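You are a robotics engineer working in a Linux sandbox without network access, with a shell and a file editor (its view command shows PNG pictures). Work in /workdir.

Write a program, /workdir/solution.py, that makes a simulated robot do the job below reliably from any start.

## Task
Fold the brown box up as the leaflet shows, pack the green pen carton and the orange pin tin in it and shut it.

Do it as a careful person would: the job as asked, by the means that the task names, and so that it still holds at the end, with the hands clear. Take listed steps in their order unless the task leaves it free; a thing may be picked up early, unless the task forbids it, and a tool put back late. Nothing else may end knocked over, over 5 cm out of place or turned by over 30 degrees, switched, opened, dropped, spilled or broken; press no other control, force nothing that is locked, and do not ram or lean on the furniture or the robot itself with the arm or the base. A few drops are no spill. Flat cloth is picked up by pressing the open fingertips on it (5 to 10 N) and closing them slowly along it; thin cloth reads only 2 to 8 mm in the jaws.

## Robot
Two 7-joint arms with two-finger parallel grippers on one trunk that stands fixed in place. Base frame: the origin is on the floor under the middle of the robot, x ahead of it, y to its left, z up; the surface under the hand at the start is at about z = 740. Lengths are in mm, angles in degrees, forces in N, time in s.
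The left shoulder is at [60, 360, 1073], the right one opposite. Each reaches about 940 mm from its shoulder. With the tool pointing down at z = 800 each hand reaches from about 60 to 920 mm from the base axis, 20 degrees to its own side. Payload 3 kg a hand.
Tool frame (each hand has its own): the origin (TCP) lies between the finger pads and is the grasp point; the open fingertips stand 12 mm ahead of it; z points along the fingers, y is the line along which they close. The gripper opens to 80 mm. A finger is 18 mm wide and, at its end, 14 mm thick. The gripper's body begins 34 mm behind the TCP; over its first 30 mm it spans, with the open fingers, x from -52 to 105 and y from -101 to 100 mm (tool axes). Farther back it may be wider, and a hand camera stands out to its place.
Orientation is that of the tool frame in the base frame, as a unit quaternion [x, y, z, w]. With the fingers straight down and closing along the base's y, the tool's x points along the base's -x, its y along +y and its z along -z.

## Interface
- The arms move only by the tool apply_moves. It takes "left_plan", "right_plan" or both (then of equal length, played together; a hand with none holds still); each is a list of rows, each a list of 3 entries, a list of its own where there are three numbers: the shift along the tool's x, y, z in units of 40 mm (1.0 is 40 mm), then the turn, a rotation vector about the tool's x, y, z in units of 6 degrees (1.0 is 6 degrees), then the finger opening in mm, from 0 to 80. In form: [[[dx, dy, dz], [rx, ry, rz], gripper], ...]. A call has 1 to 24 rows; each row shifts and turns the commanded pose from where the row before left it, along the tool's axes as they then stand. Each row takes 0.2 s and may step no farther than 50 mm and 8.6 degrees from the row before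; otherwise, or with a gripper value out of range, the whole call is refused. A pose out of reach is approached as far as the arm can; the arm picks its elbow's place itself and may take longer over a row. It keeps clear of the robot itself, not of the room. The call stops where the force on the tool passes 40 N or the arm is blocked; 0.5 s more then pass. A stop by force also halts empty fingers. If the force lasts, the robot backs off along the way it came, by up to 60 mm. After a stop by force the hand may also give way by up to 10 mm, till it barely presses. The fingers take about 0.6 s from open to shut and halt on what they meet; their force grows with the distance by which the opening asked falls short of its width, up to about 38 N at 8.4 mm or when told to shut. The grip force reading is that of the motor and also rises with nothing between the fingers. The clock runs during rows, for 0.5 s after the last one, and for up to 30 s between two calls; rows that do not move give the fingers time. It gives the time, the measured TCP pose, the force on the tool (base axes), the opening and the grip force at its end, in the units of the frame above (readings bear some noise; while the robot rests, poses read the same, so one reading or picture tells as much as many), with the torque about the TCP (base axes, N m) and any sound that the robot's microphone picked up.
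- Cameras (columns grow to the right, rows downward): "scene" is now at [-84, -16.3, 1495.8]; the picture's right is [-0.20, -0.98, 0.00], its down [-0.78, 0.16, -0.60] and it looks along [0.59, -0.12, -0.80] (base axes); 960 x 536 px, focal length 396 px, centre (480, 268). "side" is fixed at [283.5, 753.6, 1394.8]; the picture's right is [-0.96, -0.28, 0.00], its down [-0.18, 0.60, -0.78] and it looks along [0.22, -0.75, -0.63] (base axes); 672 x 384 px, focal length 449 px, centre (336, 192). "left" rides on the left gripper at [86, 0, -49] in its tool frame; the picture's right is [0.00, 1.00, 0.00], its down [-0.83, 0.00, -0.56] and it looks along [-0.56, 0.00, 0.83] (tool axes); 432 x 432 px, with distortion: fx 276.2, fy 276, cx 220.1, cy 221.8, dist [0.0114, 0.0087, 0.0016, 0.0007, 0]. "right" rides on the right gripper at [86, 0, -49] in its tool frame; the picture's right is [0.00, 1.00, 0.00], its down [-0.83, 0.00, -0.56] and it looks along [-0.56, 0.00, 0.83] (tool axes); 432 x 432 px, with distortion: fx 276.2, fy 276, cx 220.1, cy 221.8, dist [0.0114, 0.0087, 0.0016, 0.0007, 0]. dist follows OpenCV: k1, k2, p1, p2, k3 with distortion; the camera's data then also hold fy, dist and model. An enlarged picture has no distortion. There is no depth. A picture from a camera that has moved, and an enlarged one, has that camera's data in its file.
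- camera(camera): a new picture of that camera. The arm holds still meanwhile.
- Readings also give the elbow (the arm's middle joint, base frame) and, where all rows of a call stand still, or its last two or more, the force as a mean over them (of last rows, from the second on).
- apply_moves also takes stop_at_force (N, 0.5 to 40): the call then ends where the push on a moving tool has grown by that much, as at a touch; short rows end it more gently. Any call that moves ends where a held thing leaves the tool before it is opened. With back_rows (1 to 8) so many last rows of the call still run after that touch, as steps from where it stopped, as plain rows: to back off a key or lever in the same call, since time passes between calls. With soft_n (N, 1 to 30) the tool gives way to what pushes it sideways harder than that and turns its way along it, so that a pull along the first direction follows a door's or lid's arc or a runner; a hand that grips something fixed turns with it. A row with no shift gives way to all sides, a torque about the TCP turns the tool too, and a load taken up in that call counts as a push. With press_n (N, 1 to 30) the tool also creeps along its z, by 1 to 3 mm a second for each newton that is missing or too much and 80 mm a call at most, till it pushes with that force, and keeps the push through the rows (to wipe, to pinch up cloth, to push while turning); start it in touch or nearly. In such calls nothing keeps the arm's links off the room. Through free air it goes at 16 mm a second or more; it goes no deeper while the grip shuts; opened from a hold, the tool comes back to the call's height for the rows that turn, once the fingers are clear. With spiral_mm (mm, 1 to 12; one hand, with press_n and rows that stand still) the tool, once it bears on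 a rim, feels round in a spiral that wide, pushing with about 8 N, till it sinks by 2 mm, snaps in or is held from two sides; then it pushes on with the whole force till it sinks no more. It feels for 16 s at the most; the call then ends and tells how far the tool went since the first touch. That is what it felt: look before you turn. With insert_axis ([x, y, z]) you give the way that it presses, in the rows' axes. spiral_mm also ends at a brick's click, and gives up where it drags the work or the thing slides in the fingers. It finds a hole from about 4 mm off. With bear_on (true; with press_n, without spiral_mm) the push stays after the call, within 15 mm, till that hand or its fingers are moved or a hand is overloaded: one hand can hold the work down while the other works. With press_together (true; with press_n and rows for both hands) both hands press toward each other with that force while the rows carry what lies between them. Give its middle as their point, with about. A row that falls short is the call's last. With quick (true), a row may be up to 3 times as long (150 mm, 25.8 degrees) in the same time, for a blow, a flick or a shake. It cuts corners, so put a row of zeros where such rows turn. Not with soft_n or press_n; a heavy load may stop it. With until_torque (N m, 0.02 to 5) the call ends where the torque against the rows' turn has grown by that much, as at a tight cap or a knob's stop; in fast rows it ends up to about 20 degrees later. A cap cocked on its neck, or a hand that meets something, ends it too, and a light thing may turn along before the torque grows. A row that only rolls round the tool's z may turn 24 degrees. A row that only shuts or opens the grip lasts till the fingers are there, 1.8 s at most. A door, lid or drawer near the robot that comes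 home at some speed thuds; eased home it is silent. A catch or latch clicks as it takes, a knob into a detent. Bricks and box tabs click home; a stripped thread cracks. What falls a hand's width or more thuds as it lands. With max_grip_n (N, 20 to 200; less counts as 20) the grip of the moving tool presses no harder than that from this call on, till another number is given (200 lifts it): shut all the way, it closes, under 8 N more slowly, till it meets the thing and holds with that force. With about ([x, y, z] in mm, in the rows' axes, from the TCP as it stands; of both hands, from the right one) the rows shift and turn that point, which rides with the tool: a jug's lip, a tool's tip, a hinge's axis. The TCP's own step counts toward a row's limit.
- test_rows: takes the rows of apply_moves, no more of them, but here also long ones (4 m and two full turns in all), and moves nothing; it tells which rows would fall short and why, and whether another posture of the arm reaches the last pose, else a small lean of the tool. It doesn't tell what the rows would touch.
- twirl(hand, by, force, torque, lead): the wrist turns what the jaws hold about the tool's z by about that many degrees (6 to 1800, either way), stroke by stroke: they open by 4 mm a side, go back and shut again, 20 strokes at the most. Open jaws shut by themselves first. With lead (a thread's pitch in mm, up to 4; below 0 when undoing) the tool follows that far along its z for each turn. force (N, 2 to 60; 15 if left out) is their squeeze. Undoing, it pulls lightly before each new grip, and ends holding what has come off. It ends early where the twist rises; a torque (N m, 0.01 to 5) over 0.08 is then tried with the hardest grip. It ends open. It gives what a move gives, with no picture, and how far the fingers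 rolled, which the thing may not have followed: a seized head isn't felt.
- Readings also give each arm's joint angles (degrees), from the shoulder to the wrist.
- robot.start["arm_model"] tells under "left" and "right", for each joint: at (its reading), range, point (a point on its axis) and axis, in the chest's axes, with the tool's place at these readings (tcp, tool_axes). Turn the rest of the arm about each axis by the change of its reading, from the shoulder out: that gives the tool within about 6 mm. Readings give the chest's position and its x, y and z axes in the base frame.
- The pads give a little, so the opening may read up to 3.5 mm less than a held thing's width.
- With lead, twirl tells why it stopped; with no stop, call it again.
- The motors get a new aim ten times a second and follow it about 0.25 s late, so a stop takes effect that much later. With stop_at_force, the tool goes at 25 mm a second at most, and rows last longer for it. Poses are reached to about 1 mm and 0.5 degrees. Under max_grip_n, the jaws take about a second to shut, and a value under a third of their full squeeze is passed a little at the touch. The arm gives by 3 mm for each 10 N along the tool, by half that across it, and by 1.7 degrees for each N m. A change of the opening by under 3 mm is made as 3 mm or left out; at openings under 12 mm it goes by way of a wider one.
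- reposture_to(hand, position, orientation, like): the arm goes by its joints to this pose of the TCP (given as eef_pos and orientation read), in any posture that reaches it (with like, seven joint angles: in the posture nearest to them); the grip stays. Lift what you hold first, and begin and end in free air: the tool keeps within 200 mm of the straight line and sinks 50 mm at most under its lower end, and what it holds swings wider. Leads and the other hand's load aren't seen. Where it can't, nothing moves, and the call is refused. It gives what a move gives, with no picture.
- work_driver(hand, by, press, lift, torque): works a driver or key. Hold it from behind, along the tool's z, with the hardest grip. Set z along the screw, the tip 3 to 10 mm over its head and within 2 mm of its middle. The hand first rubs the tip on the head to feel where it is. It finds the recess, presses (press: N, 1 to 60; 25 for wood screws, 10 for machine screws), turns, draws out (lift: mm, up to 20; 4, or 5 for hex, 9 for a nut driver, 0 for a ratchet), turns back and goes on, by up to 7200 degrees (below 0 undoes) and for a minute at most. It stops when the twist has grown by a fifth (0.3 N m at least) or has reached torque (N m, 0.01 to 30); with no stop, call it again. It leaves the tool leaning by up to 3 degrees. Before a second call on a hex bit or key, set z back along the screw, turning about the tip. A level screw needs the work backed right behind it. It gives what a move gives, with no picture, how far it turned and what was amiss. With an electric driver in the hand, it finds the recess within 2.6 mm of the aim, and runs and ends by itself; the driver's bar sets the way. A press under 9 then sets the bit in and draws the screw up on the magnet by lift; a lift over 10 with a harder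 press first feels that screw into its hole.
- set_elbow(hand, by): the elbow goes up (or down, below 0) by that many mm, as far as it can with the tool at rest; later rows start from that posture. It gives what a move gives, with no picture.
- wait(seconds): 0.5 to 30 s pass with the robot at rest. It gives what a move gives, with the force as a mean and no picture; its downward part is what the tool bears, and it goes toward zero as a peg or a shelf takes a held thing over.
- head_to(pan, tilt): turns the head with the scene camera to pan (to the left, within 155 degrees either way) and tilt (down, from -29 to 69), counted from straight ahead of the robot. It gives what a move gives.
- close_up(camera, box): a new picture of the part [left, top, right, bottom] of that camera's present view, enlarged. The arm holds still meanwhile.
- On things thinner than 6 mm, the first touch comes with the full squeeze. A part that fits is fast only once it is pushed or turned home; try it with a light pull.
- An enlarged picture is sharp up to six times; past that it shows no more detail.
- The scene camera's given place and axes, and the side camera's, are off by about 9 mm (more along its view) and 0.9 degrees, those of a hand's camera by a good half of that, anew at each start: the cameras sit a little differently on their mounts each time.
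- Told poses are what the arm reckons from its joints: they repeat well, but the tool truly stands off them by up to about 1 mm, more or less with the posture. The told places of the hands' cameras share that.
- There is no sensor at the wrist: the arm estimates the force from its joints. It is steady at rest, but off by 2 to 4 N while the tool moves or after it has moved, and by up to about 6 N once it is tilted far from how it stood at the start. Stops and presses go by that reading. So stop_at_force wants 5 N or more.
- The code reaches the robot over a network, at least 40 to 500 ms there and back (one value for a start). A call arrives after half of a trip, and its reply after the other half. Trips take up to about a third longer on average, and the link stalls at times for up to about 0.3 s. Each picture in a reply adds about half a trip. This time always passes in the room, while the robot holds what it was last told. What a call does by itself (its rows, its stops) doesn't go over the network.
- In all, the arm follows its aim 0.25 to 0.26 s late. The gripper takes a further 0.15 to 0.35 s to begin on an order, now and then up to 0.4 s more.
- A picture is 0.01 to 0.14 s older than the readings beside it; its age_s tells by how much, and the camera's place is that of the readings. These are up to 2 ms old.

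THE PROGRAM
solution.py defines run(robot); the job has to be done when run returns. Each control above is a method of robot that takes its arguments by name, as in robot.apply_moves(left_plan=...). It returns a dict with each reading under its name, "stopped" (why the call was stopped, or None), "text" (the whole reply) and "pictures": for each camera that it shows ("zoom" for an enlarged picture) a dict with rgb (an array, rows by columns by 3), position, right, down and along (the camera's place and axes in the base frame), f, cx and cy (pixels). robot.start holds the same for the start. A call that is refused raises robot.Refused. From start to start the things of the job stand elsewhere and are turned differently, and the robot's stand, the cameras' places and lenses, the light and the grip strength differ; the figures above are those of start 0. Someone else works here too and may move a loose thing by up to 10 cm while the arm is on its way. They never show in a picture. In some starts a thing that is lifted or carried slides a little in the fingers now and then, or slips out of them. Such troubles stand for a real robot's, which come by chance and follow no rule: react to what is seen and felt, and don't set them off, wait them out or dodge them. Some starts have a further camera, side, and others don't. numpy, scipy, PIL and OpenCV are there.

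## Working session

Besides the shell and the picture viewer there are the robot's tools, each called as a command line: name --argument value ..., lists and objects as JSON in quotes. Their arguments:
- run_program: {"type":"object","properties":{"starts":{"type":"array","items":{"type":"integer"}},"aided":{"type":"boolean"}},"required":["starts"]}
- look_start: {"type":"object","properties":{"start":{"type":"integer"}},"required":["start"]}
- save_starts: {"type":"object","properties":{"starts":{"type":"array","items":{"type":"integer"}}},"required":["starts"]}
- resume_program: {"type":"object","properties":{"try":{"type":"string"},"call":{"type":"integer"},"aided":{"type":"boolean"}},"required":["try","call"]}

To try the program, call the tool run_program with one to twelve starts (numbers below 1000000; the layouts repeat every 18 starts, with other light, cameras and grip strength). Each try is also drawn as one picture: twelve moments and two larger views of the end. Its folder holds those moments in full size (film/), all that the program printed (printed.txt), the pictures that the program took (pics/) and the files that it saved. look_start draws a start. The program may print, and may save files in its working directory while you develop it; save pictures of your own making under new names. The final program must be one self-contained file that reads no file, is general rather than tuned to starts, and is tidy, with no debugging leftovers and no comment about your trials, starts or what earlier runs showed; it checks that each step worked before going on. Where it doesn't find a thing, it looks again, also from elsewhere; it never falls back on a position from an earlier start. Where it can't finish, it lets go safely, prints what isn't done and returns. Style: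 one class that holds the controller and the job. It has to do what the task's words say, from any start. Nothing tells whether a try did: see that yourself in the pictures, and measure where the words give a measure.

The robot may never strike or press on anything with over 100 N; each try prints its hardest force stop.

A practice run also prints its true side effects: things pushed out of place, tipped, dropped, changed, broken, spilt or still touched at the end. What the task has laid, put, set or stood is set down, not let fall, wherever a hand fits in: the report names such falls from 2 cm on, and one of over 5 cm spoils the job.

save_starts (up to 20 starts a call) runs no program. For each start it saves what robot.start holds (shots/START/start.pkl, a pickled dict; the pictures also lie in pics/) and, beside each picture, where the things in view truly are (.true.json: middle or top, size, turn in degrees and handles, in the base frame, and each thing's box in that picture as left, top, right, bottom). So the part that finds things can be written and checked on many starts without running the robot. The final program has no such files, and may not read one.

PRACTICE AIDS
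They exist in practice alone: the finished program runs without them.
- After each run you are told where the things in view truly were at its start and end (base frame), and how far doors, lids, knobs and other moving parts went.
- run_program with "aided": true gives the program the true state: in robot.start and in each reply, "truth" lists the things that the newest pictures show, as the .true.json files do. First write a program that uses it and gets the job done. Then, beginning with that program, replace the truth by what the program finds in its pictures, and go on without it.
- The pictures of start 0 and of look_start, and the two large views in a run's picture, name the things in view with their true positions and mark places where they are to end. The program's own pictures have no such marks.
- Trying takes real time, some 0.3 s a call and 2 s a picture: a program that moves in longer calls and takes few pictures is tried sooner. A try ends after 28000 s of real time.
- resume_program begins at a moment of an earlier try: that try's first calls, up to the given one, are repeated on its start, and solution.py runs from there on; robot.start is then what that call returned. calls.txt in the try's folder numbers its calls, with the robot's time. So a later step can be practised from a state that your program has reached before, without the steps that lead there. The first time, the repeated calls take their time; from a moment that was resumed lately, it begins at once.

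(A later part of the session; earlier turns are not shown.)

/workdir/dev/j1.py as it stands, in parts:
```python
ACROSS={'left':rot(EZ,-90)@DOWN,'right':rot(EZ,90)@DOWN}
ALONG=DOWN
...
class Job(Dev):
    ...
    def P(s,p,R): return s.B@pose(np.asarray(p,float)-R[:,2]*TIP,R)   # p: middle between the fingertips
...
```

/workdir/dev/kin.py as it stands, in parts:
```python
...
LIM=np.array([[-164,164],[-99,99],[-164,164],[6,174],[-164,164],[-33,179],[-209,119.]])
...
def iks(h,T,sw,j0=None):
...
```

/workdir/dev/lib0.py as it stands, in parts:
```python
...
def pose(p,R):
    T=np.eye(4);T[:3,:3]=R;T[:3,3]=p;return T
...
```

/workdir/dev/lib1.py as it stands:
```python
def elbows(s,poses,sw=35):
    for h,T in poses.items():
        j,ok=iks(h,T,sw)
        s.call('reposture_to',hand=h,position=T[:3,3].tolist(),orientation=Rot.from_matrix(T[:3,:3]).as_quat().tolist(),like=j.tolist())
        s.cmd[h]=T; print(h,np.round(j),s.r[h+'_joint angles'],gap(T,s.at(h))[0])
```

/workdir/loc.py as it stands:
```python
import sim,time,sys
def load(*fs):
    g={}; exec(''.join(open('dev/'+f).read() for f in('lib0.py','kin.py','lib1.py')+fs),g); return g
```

```bash
cd /workdir; cat t3.py; python3 - <<'E'
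import json,glob
for i in range(18):
    D={}
    for f in glob.glob(f'shots/{i}/pics/*.true.json'):
        d=json.load(open(f)); L=d if isinstance(d,list) else d.get('things',d)
        for t in L: D[t['name']]=t
    b=D['brown box']; l=D.get('box leaflet'); c=D.get('green pen carton'); t=D.get('orange pin tin')
    print(i,b['centre'][:2],b['yaw'],b['size'][:2],'| leaf',l and l['centre'][:2],l and l['yaw'],'| cart',c['centre'][:2],c['yaw'],c['size'],'| tin',t['centre'][:2],t['size'][1:],len(glob.glob(f'shots/{i}/pics/*side.png')))
E
```

```text
import json,numpy as np,cv2,pickle,glob
ims=[]
for k in range(18):
    st=pickle.load(open(f'shots/{k}/start.pkl','rb')); T={}
    for f in glob.glob(f'shots/{k}/pics/*.true.json'):
        for t in json.load(open(f))['things']: T[t['name']]=t
    b=T['brown box']; a=np.radians(b['yaw']); c=b['centre']; S=.3
    Y,X=np.meshgrid(np.arange(650,-550,-1/S),np.arange(480,-300,-1/S))
    W=np.stack([c[0]+np.cos(a)*X-np.sin(a)*Y,c[1]+np.sin(a)*X+np.cos(a)*Y,0*X+741],-1)
    o=[]
    for cn in('scene',):
        cam=st['pictures'][cn]; P=W-cam['position']; z=P@cam['along'];u=P@cam['right']/z*cam['f']+cam['cx'];v=P@cam['down']/z*cam['f']+cam['cy']
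        o.append(cv2.remap(cam['rgb'][...,::-1].copy(),u.astype('f4'),v.astype('f4'),cv2.INTER_AREA))
    o=o[0]; px=lambda x,y:(int((650-y)*S),int((480-x)*S))
    cv2.line(o,px(260,350),px(260,-250),(0,0,255)); cv2.putText(o,f'{k} {c[0]:.0f},{c[1]:.0f},{b["yaw"]:.0f}',(2,12),0,.45,(0,255,255))
    ims.append(o)
    lf=[t for n,t in T.items() if not n.startswith(('brown','green','orange'))]
    print(k,b['foot_top_z'],[(t['name'][:14],np.round(np.array([[np.cos(a),np.sin(a)],[-np.sin(a),np.cos(a)]])@(np.array(t.get('centre',t.get('top'))[:2])-c[:2])).tolist(),t.get('yaw',0)-b['yaw']) for t in lf if 'leaf' in t['name'] or 'sheet' in t['name']])
ims+=[ims[0]*0]*2
cv2.imwrite('m0.png',np.vstack([np.hstack(ims[i:i+4]) for i in range(0,20,4)]))
0 [574.0, 65.0] -14.0 [183.0, 163.0] | leaf None None | cart [402.0, -190.0] 144.0 [140.0, 42.0, 18.0] | tin [562.0, -185.0] [54.0, 18.0] 1
1 [479.0, 23.0] 1.0 [183.0, 163.0] | leaf [852.0, 182.0] -82.0 | cart [638.0, -214.0] 41.0 [140.0, 42.0, 18.0] | tin [756.0, -207.0] [54.0, 18.0] 1
2 [463.0, 215.0] -18.0 [183.0, 163.0] | leaf None None | cart [331.0, -44.0] -58.0 [140.0, 42.0, 18.0] | tin [500.0, -65.0] [54.0, 18.0] 1
3 [418.0, 165.0] 2.0 [183.0, 163.0] | leaf [850.0, 298.0] -77.0 | cart [498.0, -8.0] -163.0 [140.0, 42.0, 18.0] | tin [511.0, -100.0] [54.0, 18.0] 1
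4 [413.0, 92.0] -17.0 [183.0, 163.0] | leaf [720.0, 52.0] -93.0 | cart [379.0, -244.0] -30.0 [140.0, 42.0, 18.0] | tin [516.0, -177.0] [54.0, 18.0] 1
5 [493.0, 136.0] 8.0 [183.0, 163.0] | leaf None None | cart [496.0, -169.0] 150.0 [140.0, 42.0, 18.0] | tin [679.0, -115.0] [54.0, 18.0] 1
6 [535.0, 147.0] 23.0 [183.0, 163.0] | leaf None None | cart [533.0, -15.0] -170.0 [140.0, 42.0, 18.0] | tin [704.0, 22.0] [54.0, 18.0] 1
7 [574.0, 239.0] 0.0 [183.0, 163.0] | leaf None None | cart [522.0, -152.0] -51.0 [140.0, 42.0, 18.0] | tin [551.0, -39.0] [54.0, 18.0] 1
8 [538.0, 124.0] -23.0 [183.0, 163.0] | leaf None None | cart [481.0, -225.0] 102.0 [140.0, 42.0, 18.0] | tin [741.0, -204.0] [54.0, 18.0] 1
9 [372.0, 118.0] 0.0 [183.0, 163.0] | leaf [820.0, 38.0] -81.0 | cart [333.0, -199.0] -70.0 [140.0, 42.0, 18.0] | tin [494.0, -201.0] [54.0, 18.0] 1
10 [418.0, 260.0] -17.0 [183.0, 163.0] | leaf None None | cart [424.0, -39.0] -98.0 [140.0, 42.0, 18.0] | tin [518.0, -19.0] [54.0, 18.0] 1
11 [427.0, 126.0] 6.0 [183.0, 163.0] | leaf [721.0, 205.0] -91.0 | cart [414.0, -157.0] 171.0 [140.0, 42.0, 18.0] | tin [575.0, -66.0] [54.0, 18.0] 1
12 [441.0, 186.0] -11.0 [183.0, 163.0] | leaf [766.0, 269.0] -105.0 | cart [420.0, -125.0] -156.0 [140.0, 42.0, 18.0] | tin [622.0, -49.0] [54.0, 18.0] 1
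13 [410.0, 121.0] -18.0 [183.0, 163.0] | leaf [779.0, 276.0] -71.0 | cart [497.0, -132.0] -155.0 [140.0, 42.0, 18.0] | tin [640.0, -177.0] [54.0, 18.0] 1
14 [580.0, 28.0] -13.0 [183.0, 163.0] | leaf None None | cart [502.0, -152.0] 168.0 [140.0, 42.0, 18.0] | tin [712.0, -192.0] [54.0, 18.0] 1
15 [449.0, 3.0] -20.0 [183.0, 163.0] | leaf [893.0, 15.0] -102.0 | cart [443.0, -193.0] -118.0 [140.0, 42.0, 18.0] | tin [616.0, -180.0] [54.0, 18.0] 1
16 [478.0, 103.0] -8.0 [183.0, 163.0] | leaf [845.0, 168.0] -94.0 | cart [551.0, -151.0] -4.0 [140.0, 42.0, 18.0] | tin [674.0, -100.0] [54.0, 18.0] 1
17 [448.0, 276.0] -13.0 [183.0, 163.0] | leaf None None | cart [404.0, -44.0] 102.0 [140.0, 42.0, 18.0] | tin [624.0, 46.0] [54.0, 18.0] 1
```

```bash
cd /workdir; python3 - <<'E'
import json,numpy as np,cv2,pickle,glob
ims=[];S=.27
for k in range(18):
    st=pickle.load(open(f'shots/{k}/start.pkl','rb'))
    Y,X=np.meshgrid(np.arange(750,-550,-1/S),np.arange(1000,100,-1/S))
    W=np.stack([X,Y,0*X+741],-1)
    cam=st['pictures']['scene']; P=W-cam['position']; z=P@cam['along'];u=P@cam['right']/z*cam['f']+cam['cx'];v=P@cam['down']/z*cam['f']+cam['cy']
    o=cv2.remap(cam['rgb'][...,::-1].copy(),u.astype('f4'),v.astype('f4'),cv2.INTER_AREA)
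    px=lambda x,y:(int((750-y)*S),int((1000-x)*S))
    for x in(300,500,700,900):
        for y in range(-400,700,200): cv2.drawMarker(o,px(x,y),(0,0,255) if y else (255,0,0),cv2.MARKER_CROSS,5)
    cv2.putText(o,f'{k}',(2,14),0,.55,(0,255,255),2); ims.append(o)
ims+=[ims[0]*0]*2
cv2.imwrite('m0.png',np.vstack([np.hstack(ims[i:i+4]) for i in range(0,20,4)]))
E
```

```text
(no output)
```

View /workdir/m0.png

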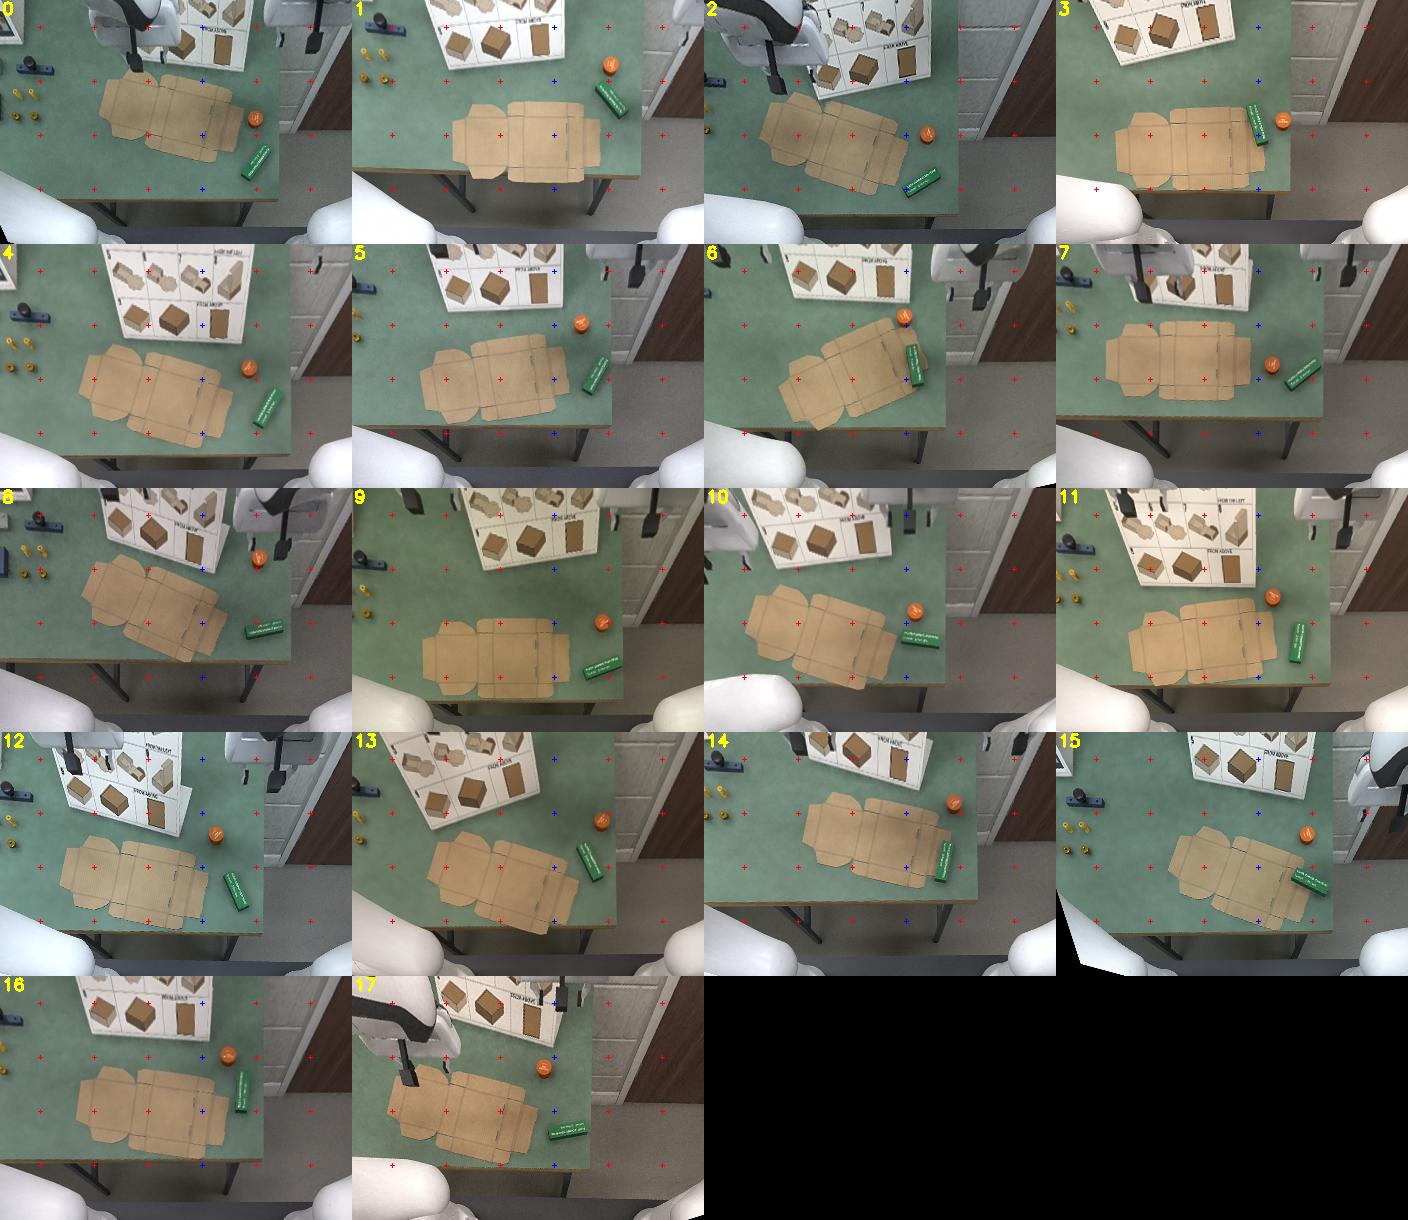

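```bash
cd /workdir; cat > t8.py <<'E'
from loc import *
import numpy as np
g=load('j1.py'); iks,pose,LIM,ACROSS,ALONG=[g[k] for k in('iks','pose','LIM','ACROSS','ALONG')]
for nm,R in(('ACROSS',ACROSS['left']),('ALONG',ALONG)):
  for sw in(15,35):
    print('left',nm,'swivel',sw,' y=',*['%4d'%y for y in range(500,-201,-50)])
    for x in(150,200,250,300,350,400,500,600,650,700):
        row=[]
        for y in range(500,-201,-50):
            j,ok=iks('left',pose([x,y,755],R),sw); mg=np.minimum(j-LIM[:,0],LIM[:,1]-j)
            row.append('%2d/%d'%(min(99,mg.min()),mg.argmin()+1) if ok else '   .')
        print(' '*19+'x=%3d'%x,*row)
E
python3 t8.py
```

```text
left ACROSS swivel 15  y=  500  450  400  350  300  250  200  150  100   50    0  -50 -100 -150 -200
                   x=150  1/4    .    .    .    .    .  3/4  7/4 12/4 17/4 22/4 29/4 36/4 45/4 54/4
                   x=200  4/4  1/4    .    .    .  2/4  5/4  9/4 14/4 19/4 24/4 31/4 38/4 47/4 56/4
                   x=250  8/4  5/4  4/4  3/4  4/4  6/4  9/4 12/4 17/4 21/4 27/4 34/4 41/4 50/4 57/2
                   x=300 12/4 10/4  8/4  8/4  9/4 11/4 13/4 16/4 20/4 25/4 31/4 37/4 45/4 53/4 55/2
                   x=350 17/4 15/4 13/4 13/4 14/4 15/4 18/4 21/4 25/4 29/4 35/4 42/4 50/4 57/2 53/2
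                   x=400 22/4 20/4 19/4 19/4 19/4 21/4 23/4 26/4 30/4 35/4 41/4 47/4 55/4 55/2 50/2
                   x=500 35/4 33/4 32/4 32/4 32/4 34/4 36/4 39/4 43/4 48/4 54/4 56/2 52/2 48/2 42/2
                   x=600 52/4 50/4 49/4 49/4 49/4 51/4 53/4 57/4 56/2 54/2 51/2 47/2 43/2 37/2 28/2
                   x=650 56/2 56/2 57/2 57/2 57/2 56/2 55/2 53/2 51/2 49/2 45/2 41/2 36/2 27/2    .
                   x=700 50/2 51/2 52/2 52/2 52/2 51/2 50/2 48/2 45/2 42/2 38/2 33/2 24/2    .    .
left ACROSS swivel 35  y=  500  450  400  350  300  250  200  150  100   50    0  -50 -100 -150 -200
                   x=150    .    .    .    .    .    .    .  5/4 11/4 17/4 24/4 31/4 39/4 48/4 48/2
                   x=200  1/4    .    .    .    .    .  2/4  8/4 13/4 20/4 26/4 34/4 41/4 50/4 47/2
                   x=250  6/4  2/4  0/4  0/4  1/4  3/4  7/4 12/4 17/4 23/4 30/4 37/4 44/4 49/2 46/2
                   x=300 11/4  8/4  6/4  6/4  7/4  9/4 12/4 17/4 22/4 27/4 34/4 40/4 48/4 48/2 45/2
                   x=350 17/4 15/4 13/4 13/4 14/4 15/4 18/4 22/4 27/4 32/4 38/4 45/4 49/2 46/2 43/2
                   x=400 24/4 21/4 20/4 20/4 20/4 22/4 25/4 28/4 33/4 38/4 44/4 50/2 47/2 44/2 41/2
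                   x=500 38/4 36/4 35/4 35/4 35/4 37/4 39/4 43/4 47/4 49/2 47/2 45/2 42/2 39/2 35/2
                   x=600 48/2 49/2 49/2 49/2 49/2 49/2 48/2 47/2 45/2 44/2 41/2 39/2 35/2 30/2 23/2
                   x=650 45/2 45/2 46/2 46/2 46/2 45/2 44/2 43/2 42/2 40/2 37/2 34/2 29/2 22/2    .
                   x=700 41/2 42/2 42/2 42/2 42/2 41/2 40/2 39/2 37/2 35/2 32/2 27/2 20/2    .    .
left ALONG swivel 15  y=  500  450  400  350  300  250  200  150  100   50    0  -50 -100 -150 -200
                   x=150  1/4    .    .    .    .    .    .    .    .    .    .  0/7  6/7 11/7 15/7
                   x=200  4/4  1/4    .    .    .    .    .    .    .    .  3/7  8/7 13/7 18/7 21/7
                   x=250  8/4  5/4  4/4  3/4  4/4  6/4  3/7  2/7  5/7  9/7 13/7 17/7 21/7 24/7 27/7
                   x=300 12/4 10/4  8/4  8/4  9/4 11/4 13/4 16/4 18/7 20/7 23/7 26/7 29/7 31/7 33/7
                   x=350 17/4 15/4 13/4 13/4 14/4 15/4 18/4 21/4 25/4 29/4 33/7 34/7 36/7 37/7 39/7
                   x=400 22/4 20/4 19/4 19/4 19/4 21/4 23/4 26/4 30/4 35/4 41/4 42/7 43/7 44/7 44/7
                   x=500 35/4 33/4 32/4 32/4 32/4 34/4 36/4 39/4 43/4 48/4 54/4 56/2 52/2 48/2 42/2
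                   x=600 52/4 50/4 49/4 49/4 49/4 51/4 53/4 57/4 56/2 54/2 51/2 47/2 43/2 37/2 28/2
                   x=650 56/2 56/2 57/2 57/2 57/2 56/2 55/2 53/2 51/2 49/2 45/2 41/2 36/2 27/2    .
                   x=700 50/2 51/2 52/2 52/2 52/2 51/2 50/2 48/2 45/2 42/2 38/2 33/2 24/2    .    .
left ALONG swivel 35  y=  500  450  400  350  300  250  200  150  100   50    0  -50 -100 -150 -200
                   x=150    .    .    .    .    .    .    .    .    .    .    .    .    .    .  0/7
                   x=200  1/4    .    .    .    .    .    .    .    .    .    .    .    .  2/7  6/7
                   x=250  6/4  2/4  0/4  0/4  1/4  3/4  7/4  5/7  3/7  2/7  2/7  4/7  6/7  9/7 12/7
                   x=300 11/4  8/4  6/4  6/4  7/4  9/4 12/4 15/7 12/7 11/7 11/7 12/7 13/7 16/7 18/7
                   x=350 17/4 15/4 13/4 13/4 14/4 15/4 18/4 22/4 21/7 19/7 19/7 19/7 21/7 22/7 24/7
                   x=400 24/4 21/4 20/4 20/4 20/4 22/4 25/4 28/4 29/7 28/7 27/7 27/7 28/7 29/7 31/7
                   x=500 38/4 36/4 35/4 35/4 35/4 37/4 39/4 43/4 44/7 43/7 42/7 41/7 41/7 39/2 35/2
                   x=600 48/2 49/2 49/2 49/2 49/2 49/2 48/2 47/2 45/2 44/2 41/2 39/2 35/2 30/2 23/2
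                   x=650 45/2 45/2 46/2 46/2 46/2 45/2 44/2 43/2 42/2 40/2 37/2 34/2 29/2 22/2    .
                   x=700 41/2 42/2 42/2 42/2 42/2 41/2 40/2 39/2 37/2 35/2 32/2 27/2 20/2    .    .
```

```bash
cd /workdir; ls; wc -l dev/*.py *.py; cat mk.sh; cat dev/lib0.py dev/lib1.py
```

```text
__pycache__
dev
loc.py
m0.png
m1.png
m2.png
mk.sh
mont.py
pics
runs
shots
sim.py
solution.py
start0
t1.py
t2.py
t3.py
t4.py
t5.py
t6.py
t7.py
t8.py
t_geo.py
t_guard.py
t_list.py
t_post.py
t_rect.py
   23 dev/e1.py
   18 dev/e2.py
   21 dev/e3.py
   21 dev/e4.py
   32 dev/e5.py
   26 dev/e6.py
   17 dev/e7.py
   30 dev/e8.py
   96 dev/j1.py
   82 dev/j1_old.py
   34 dev/j2.py
   21 dev/j3.py
   72 dev/kin.py
   88 dev/lib0.py
    5 dev/lib1.py
    2 dev/r1.py
   17 dev/r2.py
   20 dev/r3.py
   15 dev/r4.py
    3 dev/r5.py
   10 dev/r6.py
    3 loc.py
   16 mont.py
  159 sim.py
  305 solution.py
   18 t1.py
   17 t2.py
   20 t3.py
    2 t4.py
    7 t5.py
   16 t6.py
    7 t7.py
   12 t8.py
   21 t_geo.py
   13 t_guard.py
   13 t_list.py
   10 t_post.py
   13 t_rect.py
 1305 total
#!/bin/sh
cd /workdir; cat "$@" > solution.py; python3 -m py_compile solution.py
import numpy as np, time, pickle
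from scipy.spatial.transform import Rotation as Rot
np.set_printoptions(precision=1, suppress=True, linewidth=200)
def rot(axis, deg):
    return Rot.from_rotvec(np.radians(deg)*np.asarray(axis,float)/np.linalg.norm(axis)).as_matrix()
EX,EY,EZ=np.eye(3)
DOWN=np.diag([-1.,1,-1])
def pose(p,R):
    T=np.eye(4);T[:3,:3]=R;T[:3,3]=p;return T
def between(A,B,s):
    w=Rot.from_matrix(A[:3,:3].T@B[:3,:3]).as_rotvec()
    return pose(A[:3,3]*(1-s)+B[:3,3]*s, A[:3,:3]@Rot.from_rotvec(w*s).as_matrix())
def gap(A,B):
    return np.linalg.norm(A[:3,3]-B[:3,3]), np.degrees(Rot.from_matrix(A[:3,:3].T@B[:3,:3]).magnitude())
HANDS=('left','right')
class Dev:
    def __init__(s,robot):
        s.robot=robot; s.r=robot.start; s.T={}; s.n=0; s.stops=0
        s.cmd={h:s.at(h) for h in HANDS}; s.grip={h:float(np.clip(round(s.r[h+'_opening']),0,80)) for h in HANDS}
        s.note(s.r)
    def at(s,h): return pose(s.r[h+'_eef_pos'],Rot.from_quat(s.r[h+'_orientation']).as_matrix())
    def note(s,r):
        s.fresh=set()
        for t in r.get('truth',[]) or []:
            s.T[t['name'].replace('brown box ','')]=t; s.fresh.add(t['name'].replace('brown box ',''))
    def call(s,name,**k):
        r=getattr(s.robot,name)(**k); s.n+=1
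        if 'left_eef_pos' in r: s.r=r
        s.note(r)
        if name in('apply_moves','reposture_to','set_elbow'):
            x=[l for l in r['text'].split('\n') if l and not l.startswith(('t:','left_','right_','chest','head ','left joints','right joints','stopped in row','stops so far'))]
            if x: print('  !#%d'%s.n,' | '.join(x)[:300])
            if r['stopped'] and not getattr(s,'quiet',0): print('  STOP#%d'%s.n,r['stopped'][:40],[np.round(r[h+'_contact_force']).tolist() for h in HANDS])
        return r
    def frame(s):
        b=s.T['brown box']; a=b['yaw']
        return pose([b['centre'][0],b['centre'][1],740],rot(EZ,a))
    def show(s,tag=''):
        b=s.T['brown box']
        print('#%d t=%.1f'%(s.n,s.r['t']),tag,'%.0f,%.0f'%tuple(b['centre'][:2]),b['yaw'],b['tilt'],' '.join(''.join(w[0] for w in k.split()).upper()+('' if k in s.fresh else '?')+'=%.0f'%t['now'] for k,t in sorted(s.T.items()) if 'now' in t and abs(t['now'])>1 and k not in getattr(s,'mute',())))
    def hand(s,h,B=None):
        T=s.at(h); f=np.array(s.r[h+'_contact_force']); c=s.cmd[h]
        if B is not None: T=np.linalg.inv(B)@T; f=B[:3,:3].T@f; c=np.linalg.inv(B)@c
        print('    ',h,'at',T[:3,3],'cmd',c[:3,3],'ang %.1f'%gap(T,c)[1],'F',f,'open',s.r[h+'_opening'],s.r[h+'_gripper_force'],(s.r['stopped'] or '')[:60])
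    def go(s,left=None,right=None,grip=None,step=30,turn=7,hold=0,**k):
        """each of left/right: a pose or a list of poses"""
        P={h:(p if isinstance(p,list) else [p]) for h,p in(('left',left),('right',right)) if p is not None}
        if grip:
            s.grip.update(grip)
            for h in grip: P.setdefault(h,[s.cmd[h]])
        m=max(len(p) for p in P.values())
        cur={h:s.cmd[h] for h in P}; seq={h:[] for h in P}
        for i in range(m):
            tg={h:P[h][min(i,len(P[h])-1)] for h in P}
            n=max(max(int(np.ceil(max(d/step,a/turn)-1e-6)),1) for d,a in(gap(cur[h],tg[h]) for h in P))
            for h in P:
                seq[h]+=[between(cur[h],tg[h],(j+1)/n) for j in range(n)]; cur[h]=tg[h]
        for h in P: seq[h]+=[cur[h]]*hold
        N=len(seq[next(iter(P))])
        for i in range(0,N,24):
            plans={}
            for h in P:
                rows=[];c=s.cmd[h]
                for T in seq[h][i:i+24]:
                    D=np.linalg.inv(c)@T
                    rows.append([(D[:3,3]/40).tolist(),(Rot.from_matrix(D[:3,:3]).as_rotvec(degrees=True)/6).tolist(),float(s.grip[h])]); c=T
                plans[h+'_plan']=rows; s.cmd[h]=c
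            r=s.call('apply_moves',**plans,**k)
            if r['stopped']:
                s.stops+=1
                for h in HANDS: s.cmd[h]=s.at(h)
                return r
        return r
    def zoom(s,cam,p,half=120):
        c=s.call('camera',camera=cam)['pictures'][cam] if cam in HANDS else s.robot.start['pictures'][cam]
        d=np.asarray(p)-c['position'];z=d@c['along'];u=d@c['right']/z*c['f']+c['cx'];v=d@c['down']/z*c['f']+c['cy'];w=half/z*c['f']
        H,W=c['rgb'].shape[:2]
        return s.call('close_up',camera=cam,box=[int(max(0,u-w)),int(max(0,v-w*H/W)),int(min(W,u+w)),int(min(H,v+w*H/W))])
def sweep(pivot,out,up,length,R,tip,angles,depth,preload=0):
    """poses (box frame) in which tool point `tip` (an edge of the finger) folds a panel"""
    pivot,out,up=map(lambda v:np.asarray(v,float),(pivot,out,up)); res=[]
    for i,a in enumerate(angles):
        Ri=R(a) if callable(R) else R; d=depth(a) if callable(depth) else depth; pl=preload(a) if callable(preload) else preload
        t=np.radians(a); u=out*np.cos(t)+up*np.sin(t); n=-out*np.sin(t)+up*np.cos(t)
        corner=pivot+u*(length-pl)-1.5*n; z=Ri[:,2]
        p=corner+z*d if z@n<0 else corner-u*d
        res.append(pose(p-Ri@np.asarray(tip,float),Ri))
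    return res
def elbows(s,poses,sw=35):
    for h,T in poses.items():
        j,ok=iks(h,T,sw)
        s.call('reposture_to',hand=h,position=T[:3,3].tolist(),orientation=Rot.from_matrix(T[:3,:3]).as_quat().tolist(),like=j.tolist())
        s.cmd[h]=T; print(h,np.round(j),s.r[h+'_joint angles'],gap(T,s.at(h))[0])
```

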